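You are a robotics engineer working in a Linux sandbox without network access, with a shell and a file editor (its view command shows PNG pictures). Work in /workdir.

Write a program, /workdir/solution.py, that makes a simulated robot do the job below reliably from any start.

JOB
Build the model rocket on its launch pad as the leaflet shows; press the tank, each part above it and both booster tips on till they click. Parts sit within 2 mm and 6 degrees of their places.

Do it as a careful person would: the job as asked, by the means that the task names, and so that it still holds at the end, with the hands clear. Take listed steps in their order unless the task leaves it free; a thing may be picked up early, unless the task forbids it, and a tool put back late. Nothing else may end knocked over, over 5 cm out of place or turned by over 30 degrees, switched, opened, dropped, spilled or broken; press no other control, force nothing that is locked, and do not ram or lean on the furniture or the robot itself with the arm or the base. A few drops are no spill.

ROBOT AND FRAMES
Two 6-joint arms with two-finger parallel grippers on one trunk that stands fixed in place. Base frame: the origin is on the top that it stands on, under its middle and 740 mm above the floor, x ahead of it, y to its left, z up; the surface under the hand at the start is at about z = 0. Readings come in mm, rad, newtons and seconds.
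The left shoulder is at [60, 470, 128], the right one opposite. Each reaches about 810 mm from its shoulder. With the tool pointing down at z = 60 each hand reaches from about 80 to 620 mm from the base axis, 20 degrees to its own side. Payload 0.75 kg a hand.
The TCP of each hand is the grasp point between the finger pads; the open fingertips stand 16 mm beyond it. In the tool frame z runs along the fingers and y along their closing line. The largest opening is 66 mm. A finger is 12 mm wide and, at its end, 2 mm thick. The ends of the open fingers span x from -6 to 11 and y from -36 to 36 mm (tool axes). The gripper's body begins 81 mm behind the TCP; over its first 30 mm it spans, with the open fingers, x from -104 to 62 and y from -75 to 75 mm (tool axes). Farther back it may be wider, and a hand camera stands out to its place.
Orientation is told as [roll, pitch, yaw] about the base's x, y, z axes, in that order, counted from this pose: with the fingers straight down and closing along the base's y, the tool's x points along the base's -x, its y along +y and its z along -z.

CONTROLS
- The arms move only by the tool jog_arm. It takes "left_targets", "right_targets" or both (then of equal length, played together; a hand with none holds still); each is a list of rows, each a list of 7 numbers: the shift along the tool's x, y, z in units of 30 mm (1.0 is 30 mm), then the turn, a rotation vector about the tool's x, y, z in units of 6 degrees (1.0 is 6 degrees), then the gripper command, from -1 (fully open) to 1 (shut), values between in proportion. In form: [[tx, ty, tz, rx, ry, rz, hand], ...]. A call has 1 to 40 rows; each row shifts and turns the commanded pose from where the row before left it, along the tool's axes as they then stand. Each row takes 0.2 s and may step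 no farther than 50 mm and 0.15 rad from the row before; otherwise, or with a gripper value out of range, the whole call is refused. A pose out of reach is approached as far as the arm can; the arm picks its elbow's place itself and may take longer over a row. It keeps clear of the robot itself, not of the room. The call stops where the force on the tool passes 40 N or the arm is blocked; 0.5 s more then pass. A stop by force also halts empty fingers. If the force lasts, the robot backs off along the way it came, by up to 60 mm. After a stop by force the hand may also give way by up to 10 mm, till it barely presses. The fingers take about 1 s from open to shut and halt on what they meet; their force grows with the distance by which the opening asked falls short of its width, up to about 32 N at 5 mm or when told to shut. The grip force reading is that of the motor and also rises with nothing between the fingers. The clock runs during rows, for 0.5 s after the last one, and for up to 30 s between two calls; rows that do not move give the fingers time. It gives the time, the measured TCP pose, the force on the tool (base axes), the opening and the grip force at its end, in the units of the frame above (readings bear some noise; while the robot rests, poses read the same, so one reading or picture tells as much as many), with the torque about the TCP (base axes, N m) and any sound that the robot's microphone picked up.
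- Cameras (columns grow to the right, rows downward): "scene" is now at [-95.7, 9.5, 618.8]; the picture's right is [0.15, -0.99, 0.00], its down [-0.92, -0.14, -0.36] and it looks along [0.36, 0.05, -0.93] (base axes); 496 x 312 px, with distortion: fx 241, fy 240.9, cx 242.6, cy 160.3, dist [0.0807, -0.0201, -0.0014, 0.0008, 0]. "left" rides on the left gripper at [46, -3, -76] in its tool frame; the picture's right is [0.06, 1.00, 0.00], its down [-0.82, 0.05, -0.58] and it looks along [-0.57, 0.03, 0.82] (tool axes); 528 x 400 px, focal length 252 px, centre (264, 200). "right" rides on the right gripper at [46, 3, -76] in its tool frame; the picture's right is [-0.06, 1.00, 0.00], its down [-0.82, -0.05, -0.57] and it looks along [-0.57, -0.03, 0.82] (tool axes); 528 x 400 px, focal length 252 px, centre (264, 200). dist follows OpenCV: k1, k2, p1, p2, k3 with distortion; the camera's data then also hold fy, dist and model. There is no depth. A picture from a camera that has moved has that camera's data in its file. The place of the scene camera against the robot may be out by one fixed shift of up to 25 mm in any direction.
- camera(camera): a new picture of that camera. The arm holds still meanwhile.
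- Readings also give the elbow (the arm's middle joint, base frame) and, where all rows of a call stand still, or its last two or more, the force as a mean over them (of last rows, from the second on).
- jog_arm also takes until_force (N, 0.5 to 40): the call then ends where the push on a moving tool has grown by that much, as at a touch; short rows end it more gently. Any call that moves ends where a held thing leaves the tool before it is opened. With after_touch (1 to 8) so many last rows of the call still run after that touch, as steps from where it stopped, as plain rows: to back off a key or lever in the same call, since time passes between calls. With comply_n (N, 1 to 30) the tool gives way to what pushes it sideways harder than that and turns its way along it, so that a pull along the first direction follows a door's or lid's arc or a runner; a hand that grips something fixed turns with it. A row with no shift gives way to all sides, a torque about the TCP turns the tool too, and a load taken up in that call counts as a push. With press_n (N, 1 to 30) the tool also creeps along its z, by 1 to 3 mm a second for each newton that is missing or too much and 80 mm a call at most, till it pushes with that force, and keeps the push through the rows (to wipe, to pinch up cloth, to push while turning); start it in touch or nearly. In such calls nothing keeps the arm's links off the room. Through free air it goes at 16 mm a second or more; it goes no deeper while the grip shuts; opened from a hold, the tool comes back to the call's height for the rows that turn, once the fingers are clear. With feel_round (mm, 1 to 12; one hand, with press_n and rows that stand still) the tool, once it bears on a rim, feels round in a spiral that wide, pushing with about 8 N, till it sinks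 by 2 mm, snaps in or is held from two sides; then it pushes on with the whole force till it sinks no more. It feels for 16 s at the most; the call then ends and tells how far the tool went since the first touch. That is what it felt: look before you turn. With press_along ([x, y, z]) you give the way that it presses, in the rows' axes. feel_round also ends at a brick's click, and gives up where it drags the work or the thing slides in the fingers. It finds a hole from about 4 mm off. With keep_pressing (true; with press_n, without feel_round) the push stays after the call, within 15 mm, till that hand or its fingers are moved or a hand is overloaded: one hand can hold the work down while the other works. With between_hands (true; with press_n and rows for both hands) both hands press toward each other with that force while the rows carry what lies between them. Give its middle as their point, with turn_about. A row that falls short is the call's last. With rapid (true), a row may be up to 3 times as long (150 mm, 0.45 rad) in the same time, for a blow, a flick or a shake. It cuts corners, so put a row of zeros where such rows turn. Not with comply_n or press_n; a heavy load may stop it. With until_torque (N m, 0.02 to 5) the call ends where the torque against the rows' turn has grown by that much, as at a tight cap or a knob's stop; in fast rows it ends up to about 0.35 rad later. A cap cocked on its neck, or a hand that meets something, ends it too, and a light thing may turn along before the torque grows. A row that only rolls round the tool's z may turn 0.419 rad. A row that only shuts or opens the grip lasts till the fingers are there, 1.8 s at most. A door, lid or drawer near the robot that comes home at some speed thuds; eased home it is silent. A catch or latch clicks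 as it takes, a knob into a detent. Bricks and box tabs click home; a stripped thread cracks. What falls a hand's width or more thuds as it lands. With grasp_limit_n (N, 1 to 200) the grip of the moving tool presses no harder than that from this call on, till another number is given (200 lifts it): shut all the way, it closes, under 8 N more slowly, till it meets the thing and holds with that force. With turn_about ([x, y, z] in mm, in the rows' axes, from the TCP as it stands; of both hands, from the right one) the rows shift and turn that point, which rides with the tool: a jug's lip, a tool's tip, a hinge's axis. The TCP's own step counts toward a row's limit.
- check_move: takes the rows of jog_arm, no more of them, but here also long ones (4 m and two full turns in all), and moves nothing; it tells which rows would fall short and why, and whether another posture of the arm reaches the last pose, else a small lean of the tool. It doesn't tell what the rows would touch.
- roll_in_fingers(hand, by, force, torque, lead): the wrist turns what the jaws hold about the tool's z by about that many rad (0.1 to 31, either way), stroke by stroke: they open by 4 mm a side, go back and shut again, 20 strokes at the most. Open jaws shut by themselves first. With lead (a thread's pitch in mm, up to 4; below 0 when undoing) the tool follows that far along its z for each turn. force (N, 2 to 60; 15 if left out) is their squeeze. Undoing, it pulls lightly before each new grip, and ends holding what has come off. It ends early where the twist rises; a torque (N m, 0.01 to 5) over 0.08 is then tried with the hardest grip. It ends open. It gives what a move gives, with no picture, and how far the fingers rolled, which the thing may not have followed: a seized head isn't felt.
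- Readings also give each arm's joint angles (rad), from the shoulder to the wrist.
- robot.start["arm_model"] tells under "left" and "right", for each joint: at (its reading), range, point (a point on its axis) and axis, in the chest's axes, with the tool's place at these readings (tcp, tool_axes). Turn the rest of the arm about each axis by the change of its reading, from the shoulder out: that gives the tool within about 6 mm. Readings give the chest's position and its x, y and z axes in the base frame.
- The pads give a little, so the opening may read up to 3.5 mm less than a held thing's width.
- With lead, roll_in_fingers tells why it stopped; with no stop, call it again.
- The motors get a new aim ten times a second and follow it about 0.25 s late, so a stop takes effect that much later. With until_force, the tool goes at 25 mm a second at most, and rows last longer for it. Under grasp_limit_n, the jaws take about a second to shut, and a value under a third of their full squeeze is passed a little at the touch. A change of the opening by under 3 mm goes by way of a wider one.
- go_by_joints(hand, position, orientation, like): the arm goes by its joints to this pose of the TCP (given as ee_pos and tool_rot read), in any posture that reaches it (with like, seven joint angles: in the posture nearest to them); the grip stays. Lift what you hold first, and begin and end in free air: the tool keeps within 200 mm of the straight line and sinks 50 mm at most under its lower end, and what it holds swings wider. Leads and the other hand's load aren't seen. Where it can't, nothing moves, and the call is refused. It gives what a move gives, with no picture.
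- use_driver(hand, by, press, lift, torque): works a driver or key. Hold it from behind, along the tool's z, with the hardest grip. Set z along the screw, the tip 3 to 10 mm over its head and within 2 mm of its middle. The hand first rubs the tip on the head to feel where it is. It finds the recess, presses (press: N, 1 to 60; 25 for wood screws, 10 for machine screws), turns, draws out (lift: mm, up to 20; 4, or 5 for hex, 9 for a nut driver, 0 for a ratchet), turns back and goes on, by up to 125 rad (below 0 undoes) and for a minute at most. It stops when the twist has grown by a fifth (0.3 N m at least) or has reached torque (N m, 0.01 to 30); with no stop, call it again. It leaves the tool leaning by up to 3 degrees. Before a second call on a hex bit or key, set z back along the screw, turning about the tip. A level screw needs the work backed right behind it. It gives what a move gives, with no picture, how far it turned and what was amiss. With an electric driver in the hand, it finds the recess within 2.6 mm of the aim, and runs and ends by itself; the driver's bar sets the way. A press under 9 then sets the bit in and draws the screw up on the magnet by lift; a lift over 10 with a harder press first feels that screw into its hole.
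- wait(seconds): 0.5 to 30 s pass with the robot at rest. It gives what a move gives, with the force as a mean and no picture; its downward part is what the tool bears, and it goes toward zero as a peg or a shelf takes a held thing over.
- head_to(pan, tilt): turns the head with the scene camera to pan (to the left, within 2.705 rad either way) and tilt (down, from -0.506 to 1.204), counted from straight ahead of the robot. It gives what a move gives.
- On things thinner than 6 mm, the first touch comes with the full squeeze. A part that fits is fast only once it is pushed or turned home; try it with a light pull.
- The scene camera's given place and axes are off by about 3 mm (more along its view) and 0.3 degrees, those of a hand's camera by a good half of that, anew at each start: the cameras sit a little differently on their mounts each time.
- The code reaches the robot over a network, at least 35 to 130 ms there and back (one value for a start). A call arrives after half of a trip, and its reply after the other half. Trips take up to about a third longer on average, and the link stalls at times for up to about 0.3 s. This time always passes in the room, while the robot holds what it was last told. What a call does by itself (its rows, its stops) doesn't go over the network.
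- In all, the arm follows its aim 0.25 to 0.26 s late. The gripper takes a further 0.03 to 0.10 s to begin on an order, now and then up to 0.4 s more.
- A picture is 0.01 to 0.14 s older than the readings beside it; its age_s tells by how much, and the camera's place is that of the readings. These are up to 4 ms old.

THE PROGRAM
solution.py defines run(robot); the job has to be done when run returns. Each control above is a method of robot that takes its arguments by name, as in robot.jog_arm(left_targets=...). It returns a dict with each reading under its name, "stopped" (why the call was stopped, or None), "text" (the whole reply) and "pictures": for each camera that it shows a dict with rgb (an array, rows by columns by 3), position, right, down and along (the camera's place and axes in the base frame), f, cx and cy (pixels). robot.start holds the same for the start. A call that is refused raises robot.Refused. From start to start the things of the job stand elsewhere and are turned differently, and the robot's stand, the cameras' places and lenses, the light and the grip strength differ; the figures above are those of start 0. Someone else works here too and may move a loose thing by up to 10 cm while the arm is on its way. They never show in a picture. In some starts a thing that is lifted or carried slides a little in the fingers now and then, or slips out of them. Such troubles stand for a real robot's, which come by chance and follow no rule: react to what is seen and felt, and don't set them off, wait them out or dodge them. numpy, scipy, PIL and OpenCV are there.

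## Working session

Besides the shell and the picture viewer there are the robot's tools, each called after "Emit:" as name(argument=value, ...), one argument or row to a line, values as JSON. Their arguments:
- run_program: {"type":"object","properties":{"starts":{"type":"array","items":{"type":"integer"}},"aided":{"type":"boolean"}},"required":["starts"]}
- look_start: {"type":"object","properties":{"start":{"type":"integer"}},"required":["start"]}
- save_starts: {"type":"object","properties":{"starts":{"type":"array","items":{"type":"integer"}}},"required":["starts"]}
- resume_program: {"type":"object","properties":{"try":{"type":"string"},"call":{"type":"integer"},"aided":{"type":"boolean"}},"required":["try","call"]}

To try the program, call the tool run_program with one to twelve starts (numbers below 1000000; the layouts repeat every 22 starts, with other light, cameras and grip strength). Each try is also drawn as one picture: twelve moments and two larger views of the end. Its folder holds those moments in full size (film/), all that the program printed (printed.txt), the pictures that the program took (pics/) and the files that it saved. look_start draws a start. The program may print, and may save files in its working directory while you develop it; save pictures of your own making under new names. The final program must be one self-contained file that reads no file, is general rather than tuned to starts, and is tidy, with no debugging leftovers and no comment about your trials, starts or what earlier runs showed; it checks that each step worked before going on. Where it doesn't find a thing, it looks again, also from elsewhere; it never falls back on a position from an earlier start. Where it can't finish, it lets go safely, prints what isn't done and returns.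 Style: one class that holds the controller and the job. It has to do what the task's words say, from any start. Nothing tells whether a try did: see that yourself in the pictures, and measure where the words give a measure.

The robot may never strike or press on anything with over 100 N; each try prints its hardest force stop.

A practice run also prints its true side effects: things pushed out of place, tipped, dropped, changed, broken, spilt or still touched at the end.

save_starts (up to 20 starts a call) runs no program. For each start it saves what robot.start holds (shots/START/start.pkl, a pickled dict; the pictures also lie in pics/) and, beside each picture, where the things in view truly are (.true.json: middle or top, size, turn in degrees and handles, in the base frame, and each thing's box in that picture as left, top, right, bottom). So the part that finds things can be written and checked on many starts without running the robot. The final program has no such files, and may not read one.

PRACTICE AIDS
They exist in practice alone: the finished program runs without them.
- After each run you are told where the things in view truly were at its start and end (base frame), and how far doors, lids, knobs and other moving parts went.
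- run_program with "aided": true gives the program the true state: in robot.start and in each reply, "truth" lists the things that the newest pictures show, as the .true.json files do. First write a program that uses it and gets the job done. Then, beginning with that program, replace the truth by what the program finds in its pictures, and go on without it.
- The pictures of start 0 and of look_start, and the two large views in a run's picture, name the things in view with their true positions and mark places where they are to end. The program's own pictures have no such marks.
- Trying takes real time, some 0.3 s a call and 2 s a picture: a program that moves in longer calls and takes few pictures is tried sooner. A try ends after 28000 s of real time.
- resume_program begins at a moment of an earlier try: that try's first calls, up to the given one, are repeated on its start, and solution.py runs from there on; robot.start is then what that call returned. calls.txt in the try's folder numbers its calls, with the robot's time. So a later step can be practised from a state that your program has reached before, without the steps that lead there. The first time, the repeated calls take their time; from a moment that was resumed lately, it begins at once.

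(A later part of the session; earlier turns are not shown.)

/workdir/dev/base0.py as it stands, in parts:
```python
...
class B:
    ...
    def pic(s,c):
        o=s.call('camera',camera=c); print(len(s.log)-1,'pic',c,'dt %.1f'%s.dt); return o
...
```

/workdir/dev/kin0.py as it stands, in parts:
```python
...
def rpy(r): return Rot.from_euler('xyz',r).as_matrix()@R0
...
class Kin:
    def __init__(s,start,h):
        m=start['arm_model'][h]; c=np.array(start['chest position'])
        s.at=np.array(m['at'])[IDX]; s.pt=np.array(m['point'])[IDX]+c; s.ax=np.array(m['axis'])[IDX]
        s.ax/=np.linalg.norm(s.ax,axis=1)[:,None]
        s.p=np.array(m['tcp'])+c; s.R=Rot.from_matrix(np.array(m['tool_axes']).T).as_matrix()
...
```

View /tmp/m0.png

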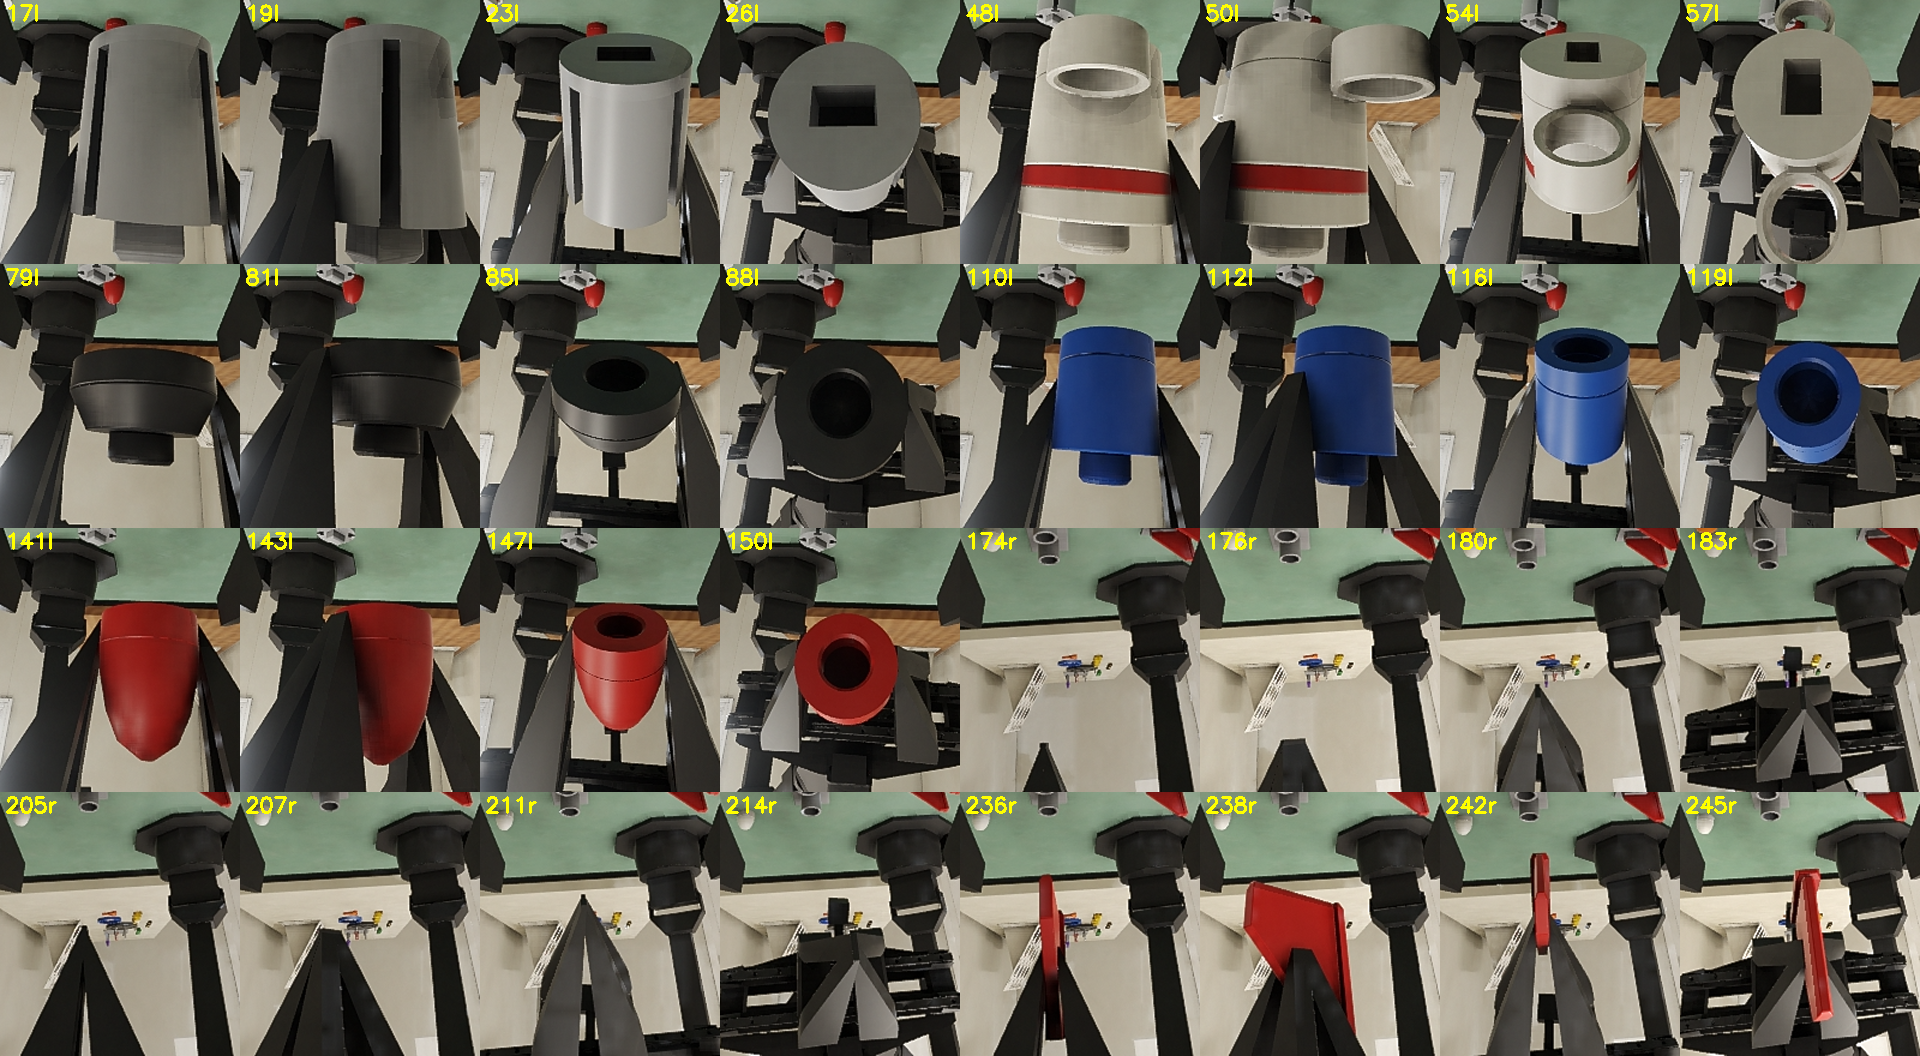

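View /tmp/m1.png

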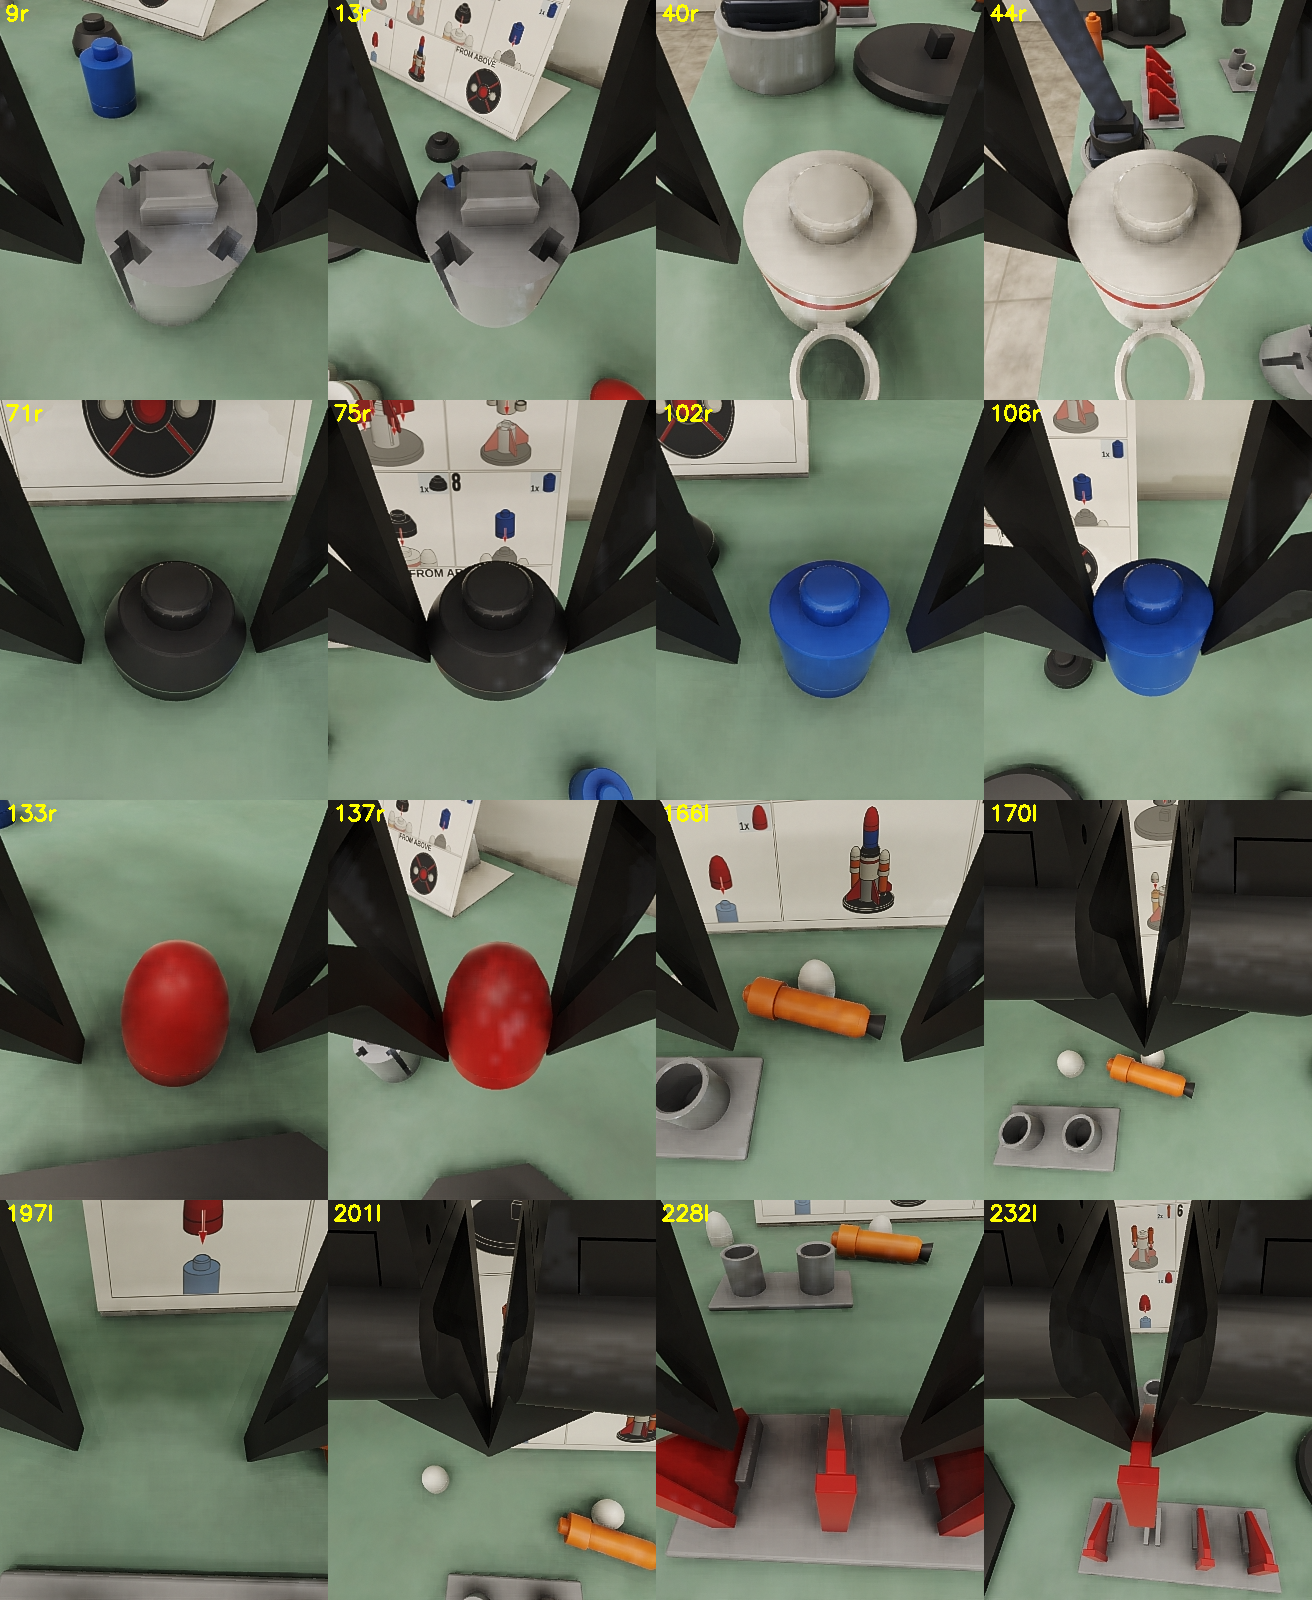

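```bash
cd /workdir; python3 -c "
import pickle,numpy as np
L=pickle.load(open('runs/005_start0/log.pkl','rb'))
prev=None
for i,(n,k,o) in enumerate(L):
    if 'truth' not in o: continue
    T=[(t['name'],t['centre'],t['yaw'],t['tilt']) for t in o['truth'] if t['name'] in('booster','booster tip')]
    if T!=prev: print(i,n,o.get('time'),o.get('left_ee_pos'),T)
    prev=T
for i in (12,14,16,18,22,25,43,45,231,233,240,243):
    o=L[i][2]; h='right' if i<200 else 'left'
    print(i,o[h+'_ee_pos'],o[h+'_tool_rot'],[(t['name'],t['centre'],t['yaw'],t['tilt']) for t in o['truth'] if t['centre'][2]>100 and t['name']!='leaflet'])
"; sed -n '/----- booster$/,/grip/p' runs/005_start0/printed.txt
```

```text
0 start 0.0 [304.7, 287.6, 322.8] [('booster', [252.0, 135.0, 48.0], 26.0, 0), ('booster', [-43.0, 296.0, 48.0], -6.0, 0), ('booster tip', [317.0, 248.0, 15.0], -132.0, 0), ('booster tip', [318.0, 155.0, 15.0], -142.0, 0)]
16 jog_arm 20.9 [217.8, 26.6, 206.5] [('booster', [250.0, 137.0, 48.0], 26.0, 2), ('booster', [-43.0, 296.0, 48.0], -6.0, 0), ('booster tip', [317.0, 248.0, 15.0], -132.0, 0), ('booster tip', [318.0, 155.0, 15.0], -142.0, 0)]
17 camera None None [('booster', [251.0, 136.0, 48.0], 26.0, 2), ('booster', [-43.0, 296.0, 48.0], -6.0, 0), ('booster tip', [317.0, 248.0, 15.0], -132.0, 0), ('booster tip', [318.0, 155.0, 15.0], -142.0, 0)]
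18 jog_arm 22.9 [218.6, 25.5, 206.8] [('booster', [252.0, 135.0, 48.0], 26.0, 0), ('booster', [-43.0, 296.0, 48.0], -6.0, 0), ('booster tip', [317.0, 248.0, 15.0], -132.0, 0), ('booster tip', [318.0, 155.0, 15.0], -142.0, 0)]
20 jog_arm 24.1 [217.6, 80.1, 204.4] [('booster', [252.0, 135.0, 48.0], 25.0, 0), ('booster', [-43.0, 296.0, 48.0], -6.0, 0), ('booster tip', [317.0, 248.0, 15.0], -132.0, 0), ('booster tip', [318.0, 155.0, 15.0], -142.0, 0)]
22 jog_arm 27.6 [217.0, 41.5, 206.6] [('booster', [253.0, 134.0, 48.0], 25.0, 2), ('booster', [-43.0, 296.0, 48.0], -6.0, 0), ('booster tip', [317.0, 248.0, 15.0], -132.0, 0), ('booster tip', [318.0, 155.0, 15.0], -142.0, 0)]
27 jog_arm 32.0 [218.5, 180.4, 208.5] [('booster', [252.0, 135.0, 48.0], 24.0, 0), ('booster', [-43.0, 296.0, 48.0], -6.0, 0), ('booster tip', [317.0, 248.0, 15.0], -132.0, 0), ('booster tip', [318.0, 155.0, 15.0], -142.0, 0)]
47 jog_arm 60.1 [220.5, 25.2, 209.3] [('booster', [248.0, 137.0, 49.0], 24.0, 5), ('booster', [-43.0, 296.0, 48.0], -6.0, 0), ('booster tip', [317.0, 248.0, 15.0], -132.0, 0), ('booster tip', [318.0, 155.0, 15.0], -142.0, 0)]
48 camera None None [('booster', [248.0, 136.0, 49.0], 23.0, 4), ('booster', [-43.0, 296.0, 48.0], -6.0, 0), ('booster tip', [317.0, 248.0, 15.0], -132.0, 0), ('booster tip', [318.0, 155.0, 15.0], -142.0, 0)]
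49 jog_arm 62.1 [222.6, 23.6, 209.7] [('booster', [252.0, 135.0, 48.0], 23.0, 0), ('booster', [-43.0, 296.0, 48.0], -6.0, 0), ('booster tip', [317.0, 248.0, 15.0], -132.0, 0), ('booster tip', [318.0, 155.0, 15.0], -142.0, 0)]
51 jog_arm 63.3 [221.5, 79.9, 208.1] [('booster', [303.0, 157.0, 13.0], 163.0, 87), ('booster', [-43.0, 296.0, 48.0], -6.0, 0), ('booster tip', [317.0, 248.0, 15.0], -132.0, 0), ('booster tip', [326.0, 153.0, 15.0], -149.0, 0)]
52 jog_arm 65.9 [220.7, 80.5, 208.2] [('booster', [302.0, 155.0, 12.0], 163.0, 87), ('booster', [-43.0, 296.0, 48.0], -6.0, 0), ('booster tip', [317.0, 248.0, 15.0], -132.0, 0), ('booster tip', [326.0, 153.0, 15.0], -149.0, 0)]
192 jog_arm 260.5 [314.1, 252.2, 74.2] [('booster', [302.0, 155.0, 12.0], 163.0, 87), ('booster', [-43.0, 296.0, 48.0], -6.0, 0), ('booster tip', [326.0, 266.0, 15.0], -131.0, 0), ('booster tip', [326.0, 153.0, 15.0], -149.0, 0)]
193 jog_arm 261.3 [313.9, 252.2, 69.2] [('booster', [302.0, 155.0, 12.0], 163.0, 87), ('booster', [-43.0, 296.0, 48.0], -6.0, 0), ('booster tip', [357.0, 330.0, 15.0], -135.0, 0), ('booster tip', [326.0, 153.0, 15.0], -149.0, 0)]
12 [154.1, -255.5, 207.4] [-0.017, 0.028, 0.696] [('tail section', [155.0, -253.0, 189.0], -50.0, 1)]
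14 [221.9, -22.7, 250.1] [0.01, 0.028, 1.561] [('tail section', [221.0, -19.0, 232.0], -4.0, 2)]
16 [221.4, -21.3, 250.7] [0.01, 0.024, 1.562] [('tail section', [221.0, -18.0, 232.0], -4.0, 2)]
18 [222.0, -21.1, 251.5] [-0.014, 0.024, 0.791] [('tail section', [221.0, -18.0, 233.0], -48.0, 1)]
22 [219.6, -34.0, 239.5] [0.023, -0.769, 1.558] [('tail section', [218.0, -19.0, 226.0], -2.0, 44)]
25 [218.2, -41.4, 236.5] [0.059, -1.436, 1.517] [('tail section', [213.0, -22.0, 229.0], 1.0, 80)]
43 [27.1, -209.1, 210.6] [0.0, 0.033, 1.553] [('fuel tank', [27.0, -208.0, 196.0], -91.0, 1)]
45 [219.4, -21.8, 248.6] [0.007, 0.028, 1.567] [('fuel tank', [219.0, -21.0, 234.0], -91.0, 2)]
231 [68.9, 201.1, 211.3] [0.03, 0.005, -0.002] [('fin', [79.0, 206.0, 199.0], -1.0, 4)]
233 [216.4, 24.3, 252.4] [-0.01, 0.019, -1.567] [('fin', [226.0, 34.0, 241.0], -90.0, 6)]
240 [219.6, 32.6, 243.8] [-0.023, -0.768, -1.555] [('fin', [223.0, 30.0, 224.0], -92.0, 39)]
243 [218.2, 37.1, 245.2] [0.007, -1.429, -1.58] [('fin', [212.0, 21.0, 239.0], -103.0, 80)]
----- booster
160 left t 216.8 to [252. 135. 200.] err [ 0.2  5.3 -7.2] [1.3 0.9 0.1] F [-3.8, 8.4, -3.3] w 66.0 None pics [] dt 1.6
161 left t 218.0 to [252. 135. 137.] err [ 2.3  1.4 -1.7] [0.5 0.4 0.2] F [0.3, -1.7, 3.5] w 66.0 None pics [] dt 0.8
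162 left t 218.8 to [249.7 133.6 138.7] err [ 1.8  1.7 -4.5] [0.6 0.5 0.1] F [1.0, 0.3, 1.9] w 66.0 None pics [] dt 0.6
163 pic left dt 1.1
164 left t 220.0 to [252. 135.  82.] err [-1.3  1.9 -3.8] [0.5 0.4 0.1] F [-0.5, -1.5, 3.8] w 66.0 None pics [] dt 0.9
165 left t 220.7 to [253.3 133.1  85.8] err [-3.7  5.9 -8.4] [1.1 0.7 0.1] F [-3.6, 6.7, -1.2] w 66.0 None pics [] dt 0.6
166 pic left dt 1.1
grip 0.0 25.0
```

```bash
cd /workdir; cat > dev/vis0.py <<'EOF'
import numpy as np, cv2
from types import SimpleNamespace as NS
from scipy.spatial import ConvexHull
from scipy.spatial.transform import Rotation as Rot
def rot(v): return cv2.Rodrigues(np.asarray(v,float))[0]
def rotvec(R): return Rot.from_matrix(R).as_rotvec()
def pose(R=None,p=(0,0,0)):
    T=np.eye(4)
    if R is not None: T[:3,:3]=R
    T[:3,3]=p; return T
def inv(T): return pose(T[:3,:3].T,-T[:3,:3].T@T[:3,3])
def apply(T,P): return np.asarray(P,float)@T[:3,:3].T+T[:3,3]
def upright(x,y,z=0,yaw=0): return pose(rot([0,0,yaw]),(x,y,z))
def shape(): return NS(P=[],T=[],id=[],walls=[],cones=[],hulls=[],names=[])
def add_line(s,a,b,n,name=''):
    a,b=np.array(a,float),np.array(b,float)
    u=((np.arange(n)+1)/(n+1))[:,None]
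    s.P.append(a+(b-a)*u); s.T.append(np.tile((b-a)/np.linalg.norm(b-a),(n,1))); s.id.append(np.full(n,len(s.names))); s.names.append(name)
def add_circle(s,r,z,n,at=(0,0),name='',keep=None):
    a=(np.arange(n)+.5)*2*np.pi/n
    if keep is not None: a=a[keep(a)]
    s.P.append(np.c_[at[0]+r*np.cos(a),at[1]+r*np.sin(a),0*a+z]); s.T.append(np.c_[-np.sin(a),np.cos(a),0*a]); s.id.append(np.full(len(a),len(s.names))); s.names.append(name)
def add_lathe(s,prof,at=(0,0),bore=0,ns=None,name=''):
    for k,((r0,z0),(r1,z1)) in enumerate(zip(prof,prof[1:])):
        if z1>z0:
            s.cones.append([*at,r0,z0,r1,z1,bore])
            n=ns[k] if ns else 4
            for u in (np.arange(n)+.5)/n: s.walls.append([*at,r0+(r1-r0)*u,z0+(z1-z0)*u,(r1-r0)/(z1-z0),len(s.names)])
            s.names.append(f'{name}wall{k}')
def add_hull(s,pts): s.hulls.append(np.unique(ConvexHull(pts).equations.round(6),axis=0))
def add_loop(s,pts,n,name=''):
    for k,(a,b) in enumerate(zip(pts,[*pts[1:],pts[0]])): add_line(s,a,b,n[k%len(n)],f'{name}{k}')
def rect(a,b,z): return [(a,b,z),(-a,b,z),(-a,-b,z),(a,-b,z)]
def done(s):
    s.P,s.T,s.id=np.vstack(s.P),np.vstack(s.T),np.concatenate(s.id)
    s.walls=np.array(s.walls).reshape(-1,6); s.cones=np.array(s.cones).reshape(-1,7); return s
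def samples(s,eye):
    w=s.walls; d=eye[:2]-w[:,:2]; D=np.hypot(*d.T)+1e-9
    c=(w[:,2]+w[:,4]*(eye[2]-w[:,3]))/D
    ok=np.abs(c)<0.98; c=np.clip(c,-.98,.98)
    P,T,I,O=[s.P],[s.T],[s.id],[np.ones(len(s.P),bool)]
    for sg in (1,-1):
        a=np.arctan2(d[:,1],d[:,0])+sg*np.arccos(c); e=np.c_[np.cos(a),np.sin(a)]
        P.append(np.c_[w[:,:2]+e*w[:,2:3],w[:,3]]); T.append(np.c_[e*w[:,4:5],np.ones(len(w))]); I.append(w[:,5].astype(int)); O.append(ok)
    return np.vstack(P),np.vstack(T),np.concatenate(I),np.concatenate(O)
def hidden(s,P,eye,grow=-0.25):
    d=eye-P; out=np.zeros(len(P),bool)
    if len(s.cones):
        cx,cy,r0,z0,r1,z1,bore=s.cones.T[:,None,:]
        x,y,z=P[:,:1]-cx,P[:,1:2]-cy,P[:,2:3]; dx,dy,dz=d[:,:1],d[:,1:2],d[:,2:3]+1e-9
        g=max(grow,-0.05)
        a,b=(z0-g-z)/dz,(z1+g-z)/dz
        s0,s1=np.maximum(np.minimum(a,b),0),np.minimum(np.maximum(a,b),1)
        A=dx*dx+dy*dy+1e-9; m=-(x*dx+y*dy)/A; h=np.hypot(x+m*dx,y+m*dy)
        sl=(r1-r0)/(z1-z0); k=sl*dz
        t=np.clip(m+k*h/np.sqrt(A*np.maximum(A-k*k,1e-9)),s0,s1)
        rad=lambda t: np.hypot(x+t*dx,y+t*dy)
        out|=((s1>s0)&(rad(t)<r0+sl*(z+t*dz-z0)+grow)&(np.maximum(rad(s0),rad(s1))>bore-grow*(bore>0))).any(1)
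    for H in s.hulls:
        num=-(P@H[:,:3].T+H[:,3]-grow); den=d@H[:,:3].T+1e-12; t=num/den
        out|=np.maximum(np.where(den<0,t,-9).max(1),0)<np.minimum(np.where(den>0,t,9).min(1),1)
    return out
def view(pic):
    T=pose(Rot.from_matrix(np.c_[pic['right'],pic['down'],pic['along']]).as_matrix(),pic['position'])
    im=pic['rgb'].astype(np.float32)
    return NS(T=T,f=pic['f'],c=np.array([pic['cx'],pic['cy']])-0.5,rgb=pic['rgb'],im=cv2.GaussianBlur(im,(0,0),0.6),block=[])
def project(v,X): return X[...,:2]/X[...,2:]*v.f+v.c
def normals(v,X,Tn):
    t=project(v,X+Tn*0.01)-project(v,X); L=np.linalg.norm(t,axis=1,keepdims=True)+1e-12
    return np.c_[t[:,1],-t[:,0]]/L
def visible(v,s,T):
    eye=inv(T)[:3,3]; P,Tn,I,ok=samples(s,eye); X=apply(T,P)
    ok=ok&~hidden(s,P,eye)&(X[:,2]>15)
    for b,B,g in v.block:
        Bi=inv(B); ok&=~hidden(b,apply(Bi,X),Bi[:3,3],g)
    u=project(v,X); h,w=v.im.shape[:2]
    ok&=(u[:,0]>3)&(u[:,0]<w-4)&(u[:,1]>3)&(u[:,1]<h-4)
    return P,Tn,I,ok
def find_edges(v,u,n,reach,K=4):
    s=np.arange(-reach-1,reach+1.01,0.5); t=np.c_[-n[:,1],n[:,0]]
    prof=0
    for o in (-1,0,1):
        g=(u[:,None]+s[None,:,None]*n[:,None]+o*t[:,None]).astype(np.float32)
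        prof=prof+cv2.remap(v.im,g[...,0],g[...,1],cv2.INTER_CUBIC,borderMode=cv2.BORDER_REPLICATE)/3
    e=np.linalg.norm(prof[:,2:]-prof[:,:-2],axis=2)
    a,b,c=e[:,:-2],e[:,1:-1],e[:,2:]
    near=cv2.dilate(e,np.ones((1,11),np.uint8))[:,1:-1]
    w=np.where((b>a)&(b>=c),b*b/(b*b+36)*(b/(near+1e-6))**2,0)
    at=s[2:-2]+0.25*(a-c)/np.minimum(a-2*b+c,-1e-6)
    i=np.argsort(-w,1)[:,:K]
    return np.take_along_axis(at,i,1),np.take_along_axis(w,i,1)
def nudge(T,x,c): 
    R=rot(x[3:]); return pose(R,c+x[:3]-R@c)@T
def fit(v,s,T,sigmas=(4,2,1,0.5),prior=(30,0.3),T0=None):
    T0=T if T0 is None else T0; mid=s.P.mean(0)
    W0=np.diag([prior[0]**-2]*3+[prior[1]**-2]*3)
    for sg in sigmas:
        P,Tn,I,ok=visible(v,s,T); P,Tn,I=P[ok],Tn[ok],I[ok]
        if len(P)<8: return NS(T=T,score=0,n=0,ok=ok,rms=9)
        X=apply(T,P); u0=project(v,X); n=normals(v,X,Tn@T[:3,:3].T)
        at,w=find_edges(v,u0,n,np.ceil(2.5*sg+1),K=6 if sg>2 else 3)
        for it in range(5):
            X=apply(T,P); c=apply(T,mid); r=at-((project(v,X)-u0)*n).sum(1)[:,None]
            p=w*np.exp(-r*r/(2*sg*sg)); tot=p.sum(1); wt=tot/(tot+0.1); res=(p*r).sum(1)/(tot+1e-9)
            g=np.c_[n,-(n*X[:,:2]).sum(1)/X[:,2]]*v.f/X[:,2:]
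            J=np.c_[g,np.cross(X-c,g)]; k=wt/(sg*sg*4)
            H=J.T@(J*k[:,None])
            e=np.r_[apply(T0,mid)-c,rotvec(T0[:3,:3]@T[:3,:3].T)]
            T=nudge(T,np.linalg.solve(H+W0,J.T@(k*res)+W0@e),c)
    return NS(T=T,score=wt.mean(),n=len(P),ok=ok,res=res,wt=wt,id=I,hit=u0+n*(p*at).sum(1)[:,None]/(tot[:,None]+1e-9),nrm=n,H=H,rms=np.sqrt((wt*res**2).sum()/wt.sum()))
def draw(v,items,z=4,pad=15,box=None,flip=True):
    U=[]
    for s,T in items:
        P,Tn,I,ok=visible(v,s,T); U.append(project(v,apply(T,P[ok])))
    U=np.vstack(U)
    if box is None: box=(*np.maximum(U.min(0)-pad,0).astype(int),*(U.max(0)+pad).astype(int)) if len(U) else (0,0,528,400)
    im=cv2.resize(v.rgb[box[1]:box[3],box[0]:box[2],::-1],None,fx=z,fy=z,interpolation=cv2.INTER_CUBIC)
    for u in U: cv2.circle(im,tuple(np.round(((u-box[:2]+.5)*z-.5)*8).astype(int)),7,(255,0,255),-1,cv2.LINE_AA,3)
    return np.ascontiguousarray(im[::-1,::-1]) if flip else im
def tile(ims,out,cols=4,size=450,labels=None):
    t=[]
    for k,im in enumerate(ims):
        f=size/max(im.shape[:2]); im=cv2.resize(im,None,fx=f,fy=f,interpolation=cv2.INTER_AREA)
        b=np.zeros((size,size,3),np.uint8); b[:im.shape[0],:im.shape[1]]=im[:size,:size]
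        if labels: cv2.putText(b,str(labels[k]),(3,16),0,0.55,(0,255,255),1,cv2.LINE_AA)
        t.append(b)
    while len(t)%cols: t.append(0*t[0])
    cv2.imwrite(out,np.vstack([np.hstack(t[j:j+cols]) for j in range(0,len(t),cols)]))
EOF
python3 -c "
import sys; sys.path.insert(0,'dev')
from vis0 import *
import pickle
L=pickle.load(open('runs/005_start0/log.pkl','rb')); M=pickle.load(open('runs/003_start0/log.pkl','rb'))
def crop(L,i,b,flip=False,g=1):
    im=list(L[i][2]['pictures'].values())[0]['rgb'][b[1]:b[3],b[0]:b[2],::-1]
    im=(255*(im/255)**g).astype(np.uint8)
    im=cv2.resize(im,None,fx=5,fy=5,interpolation=cv2.INTER_CUBIC)
    return im[::-1,::-1] if flip else im
tile([crop(L,238,(220,40,370,190)),crop(L,236,(220,40,370,190)),crop(L,242,(210,70,310,170)),crop(L,166,(180,140,350,250),1),crop(L,50,(130,30,340,240)),crop(L,40,(80,270,260,400),1,.5),crop(M,14,(200,180,300,280),1,.5),crop(M,18,(190,140,320,290),1)],'/tmp/m.png',cols=4,size=480)
"
```

```text
(no output)
```

View /tmp/m.png

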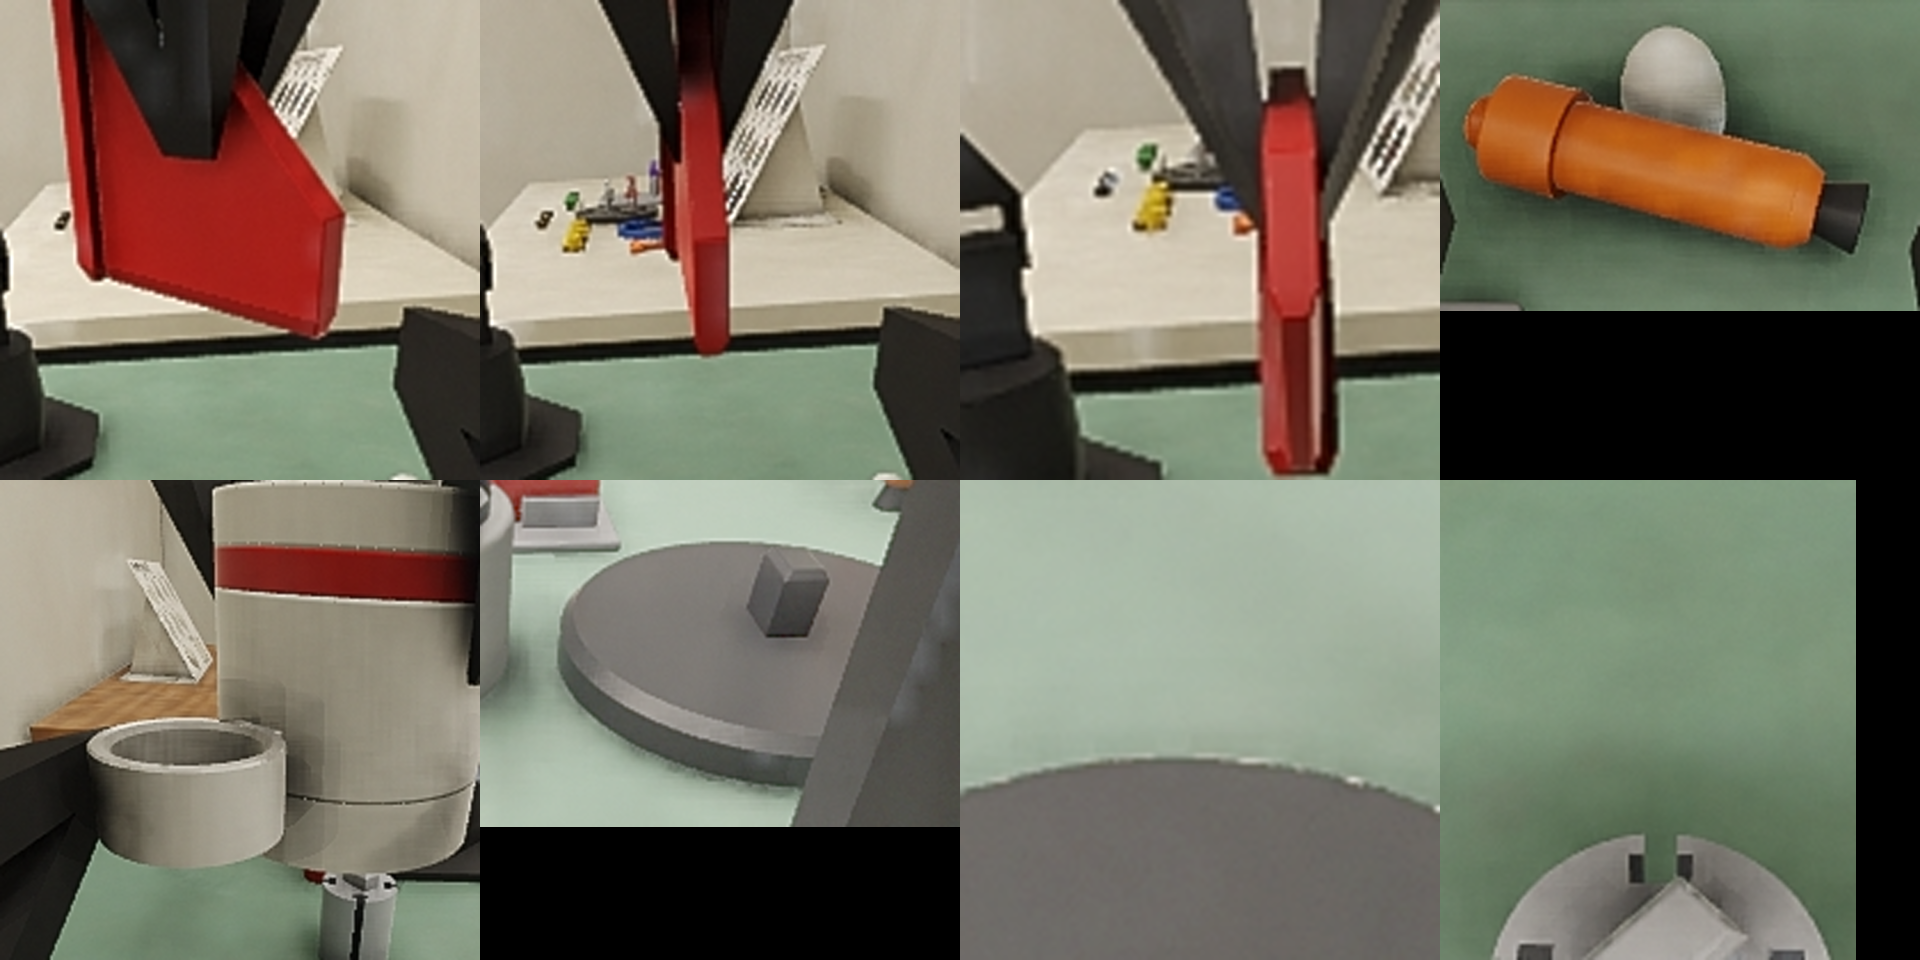

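```bash
cd /workdir; cat > /tmp/a.py <<'EOF'
import sys; sys.path.insert(0,'dev')
from vis0 import *
from kin0 import rpy
import pickle
np.set_printoptions(suppress=True,linewidth=200,precision=4)
L=pickle.load(open('runs/004_start0/log.pkl','rb'))
ims=[]
for i in (47,45,41,43):
    im=L[i][2]['pictures']['right']['rgb'][:,:,::-1]
    im=(255*(im/255)**.5).astype(np.uint8)
    im=cv2.resize(im,None,fx=1.6,fy=1.6,interpolation=cv2.INTER_CUBIC)
    for x in range(0,528,50): cv2.line(im,(int(x*1.6),0),(int(x*1.6),640),(0,255,255),1); cv2.putText(im,str(x),(int(x*1.6)+2,12),0,.4,(0,0,255))
    for y in range(0,400,50): cv2.line(im,(0,int(y*1.6)),(850,int(y*1.6)),(0,255,255),1); cv2.putText(im,str(y),(2,int(y*1.6)+12),0,.4,(0,0,255))
    ims.append(im)
cv2.imwrite('/tmp/m.png',np.vstack([np.hstack(ims[:2]),np.hstack(ims[2:])]))
for s in range(8):
    d=pickle.load(open(f'shots/{s}/start.pkl','rb'))
    for h in ('left','right'):
        T=pose(rpy(d[h+'_tool_rot']),d[h+'_ee_pos']); C=inv(T)@view(d['pictures'][h]).T
        print(s,h,C[:3,3].round(1),np.degrees(rotvec(C[:3,:3])).round(2))
EOF
python3 /tmp/a.py
```

```text
0 left [ 46.1  -2.8 -76.2] [-28.17 -26.37  83.54]
0 right [ 46.5   3.9 -75.7] [-26.84 -28.46  90.24]
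1 left [ 46.   -3.  -75.9] [-28.09 -26.35  83.74]
1 right [ 45.3   3.1 -75.7] [-26.93 -28.47  90.23]
2 left [ 46.5  -2.7 -76.1] [-28.14 -26.34  83.67]
2 right [ 46.4   3.7 -75.6] [-26.87 -28.43  90.26]
3 left [ 46.8  -2.2 -75.9] [-28.12 -26.39  83.64]
3 right [ 47.2   3.7 -75.7] [-26.88 -28.43  90.12]
4 left [ 46.2  -2.4 -76. ] [-27.98 -26.53  83.58]
4 right [ 46.6   3.5 -75.5] [-26.8  -28.6   90.19]
5 left [ 46.3  -2.5 -76.1] [-28.12 -26.39  83.72]
5 right [ 47.1   3.8 -75.4] [-26.88 -28.48  90.25]
6 left [ 46.6  -2.7 -76. ] [-28.1  -26.45  83.66]
6 right [ 47.    3.7 -75.9] [-26.85 -28.45  90.23]
7 left [ 46.3  -2.9 -76.1] [-27.93 -26.51  83.61]
7 right [ 45.5   2.1 -75.7] [-26.73 -28.55  90.18]
```

View /tmp/m.png

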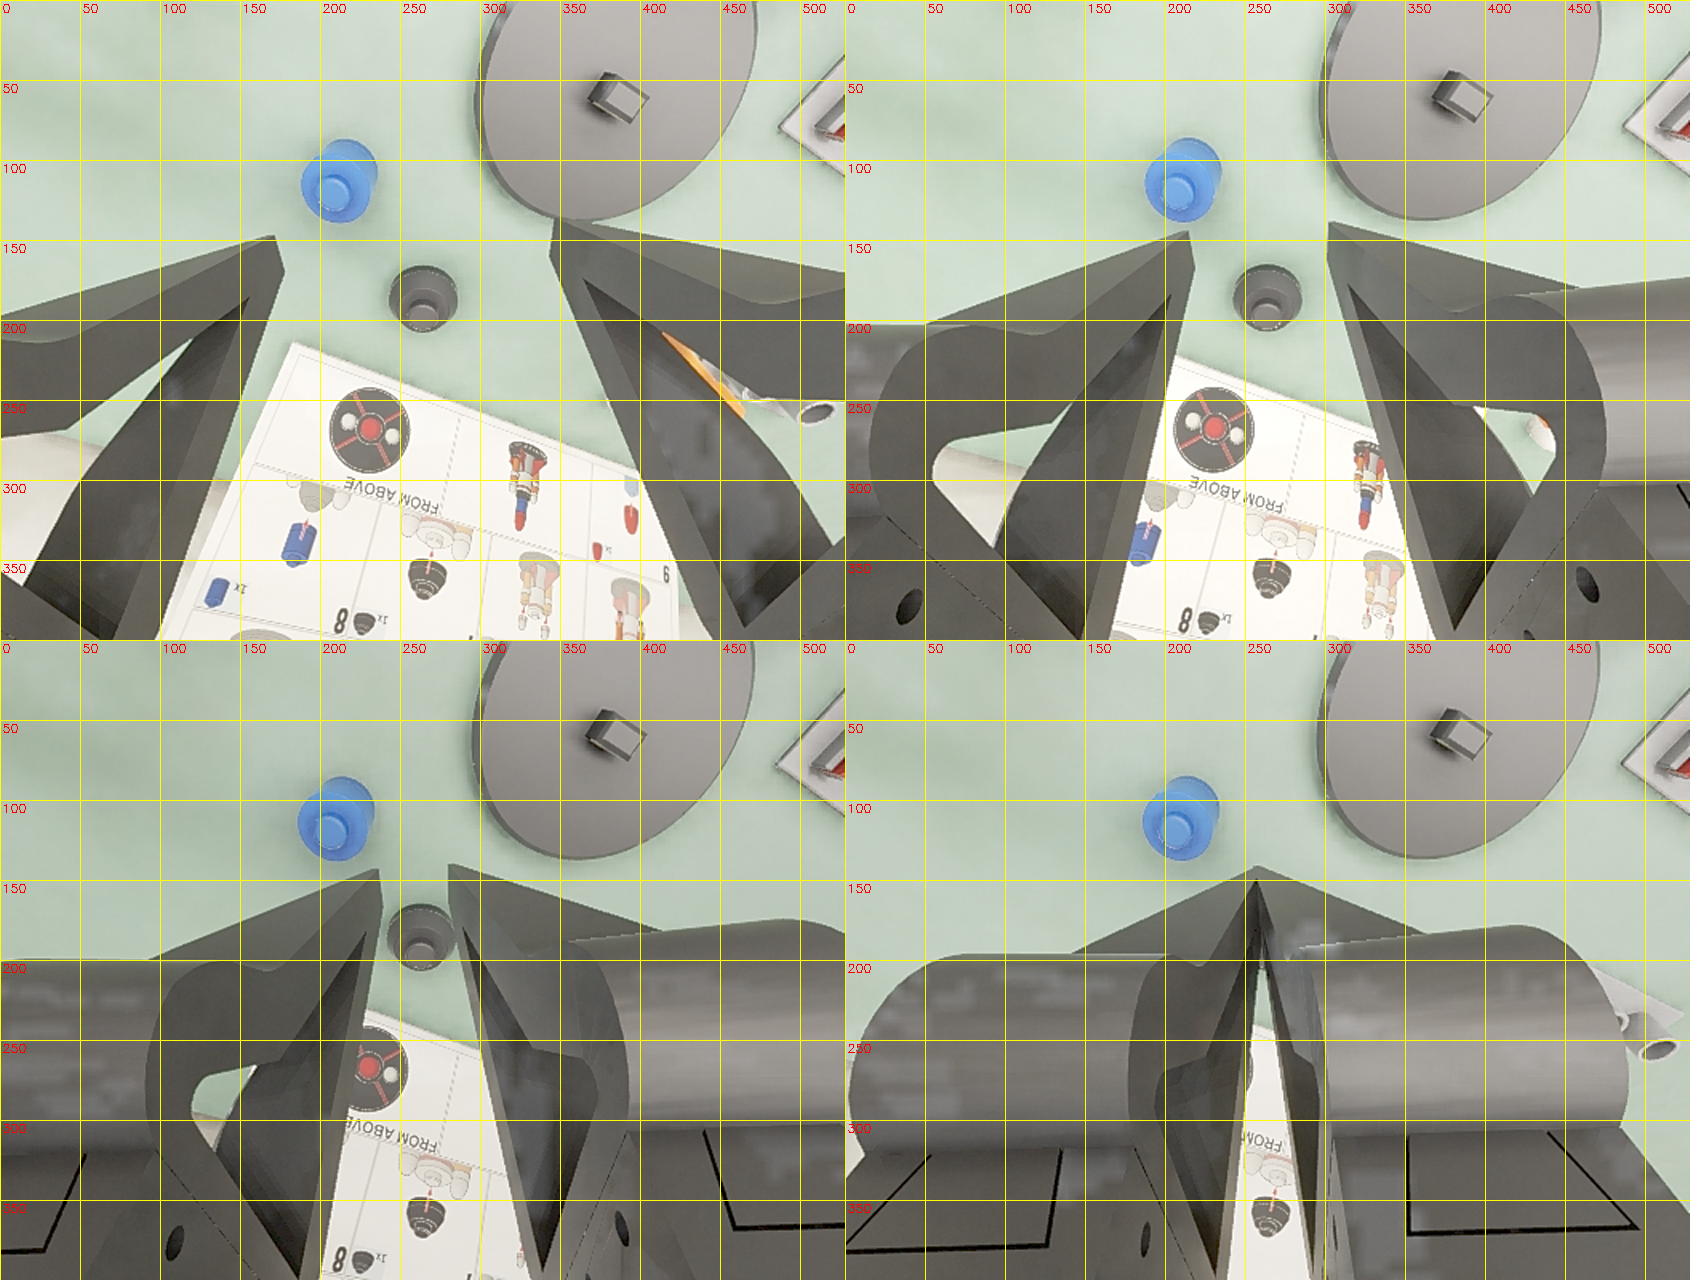

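```bash
cd /workdir; cat > /tmp/a.py <<'EOF'
import sys; sys.path.insert(0,'dev')
from vis0 import *
from kin0 import rpy
import pickle
from scipy.optimize import least_squares
np.set_printoptions(suppress=True,linewidth=200,precision=2)
L=pickle.load(open('runs/005_start0/log.pkl','rb'))
last={}
for i,(n,k,o) in enumerate(L[:120]):
    if n=='camera':
        h=k['camera']; T=pose(rpy(last[h+'_tool_rot']),last[h+'_ee_pos']); C=inv(T)@view(o['pictures'][h]).T
        if h=='right': print(i,h,C[:3,3].round(1),np.degrees(rotvec(C[:3,:3])).round(2))
    last.update(o)
C=pose(rot(np.radians([-26.86,-28.47,90.22])),[46,3,-76]); Ci=inv(C)
v=NS(f=252.5,c=np.array([263.5,199.5]))
D={(-1,65.9):[(171,147),(177,169),(0,197),(97,400)],(-1,32.8):[(214,144),(218,167),(50,202),(167,400)],(-1,16.6):[(236,143),(238,165),(92,199),(200,400)],
(1,65.9):[(346,135),(343,160),(528,170),(445,400)],(1,32.8):[(302,138),(301,162),(440,177),(370,400)],(1,16.6):[(280,139),(280,163),(412,181),(335,400)]}
def res(x):
    r=[]
    for (s,w),pts in D.items():
        P=np.array([x[0:3],x[3:6],[x[6],x[7],-40],[x[8],x[9],-40]]); P[:,1]=s*(P[:,1]+w/2)+x[10]
        u=project(v,apply(Ci,P)); p=np.array(pts)-.5
        r+=[*(u[0]-p[0]),*(u[1]-p[1])]
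        for a,b,c in((u[0],u[2],p[2]),(u[1],u[3],p[3])):
            t=(b-a)/np.linalg.norm(b-a); r.append(t[0]*(c-a)[1]-t[1]*(c-a)[0])
    return r
o=least_squares(res,[6,0,16,-6,0,16,20,20,-20,0,0]); print(o.x,np.abs(o.fun).max())
EOF
python3 /tmp/a.py
```

```text
6 right [ 45.3   3.6 -76. ] [-26.91 -28.49  90.15]
9 right [ 45.7   3.4 -75.7] [-26.95 -28.45  90.11]
11 right [ 45.6   3.6 -75.8] [-26.86 -28.47  90.16]
13 right [ 46.    3.8 -76.2] [-26.84 -28.5   90.16]
37 right [ 45.3   2.9 -75.7] [-26.92 -28.5   90.17]
40 right [ 45.3   2.7 -75.8] [-26.93 -28.49  90.23]
42 right [ 45.4   2.7 -75.7] [-26.97 -28.55  90.2 ]
44 right [ 45.5   2.7 -76. ] [-26.92 -28.52  90.14]
68 right [ 46.3   4.  -75.5] [-26.85 -28.5   90.23]
71 right [ 46.3   3.9 -75.8] [-26.92 -28.43  90.18]
73 right [ 46.3   4.  -75.7] [-26.88 -28.5   90.18]
75 right [ 46.2   3.7 -76.1] [-26.86 -28.49  90.1 ]
99 right [ 45.9   3.6 -75.6] [-26.82 -28.42  90.16]
102 right [ 46.1   3.7 -75.8] [-26.83 -28.51  90.16]
104 right [ 46.3   4.  -75.7] [-26.87 -28.47  90.16]
106 right [ 46.2   3.9 -76.2] [-26.86 -28.44  90.17]
[ 10.28  -0.17  13.31   1.02  -0.28  12.58  20.87  24.4  -20.28   5.87  -1.11] 2.3876088971972464
```

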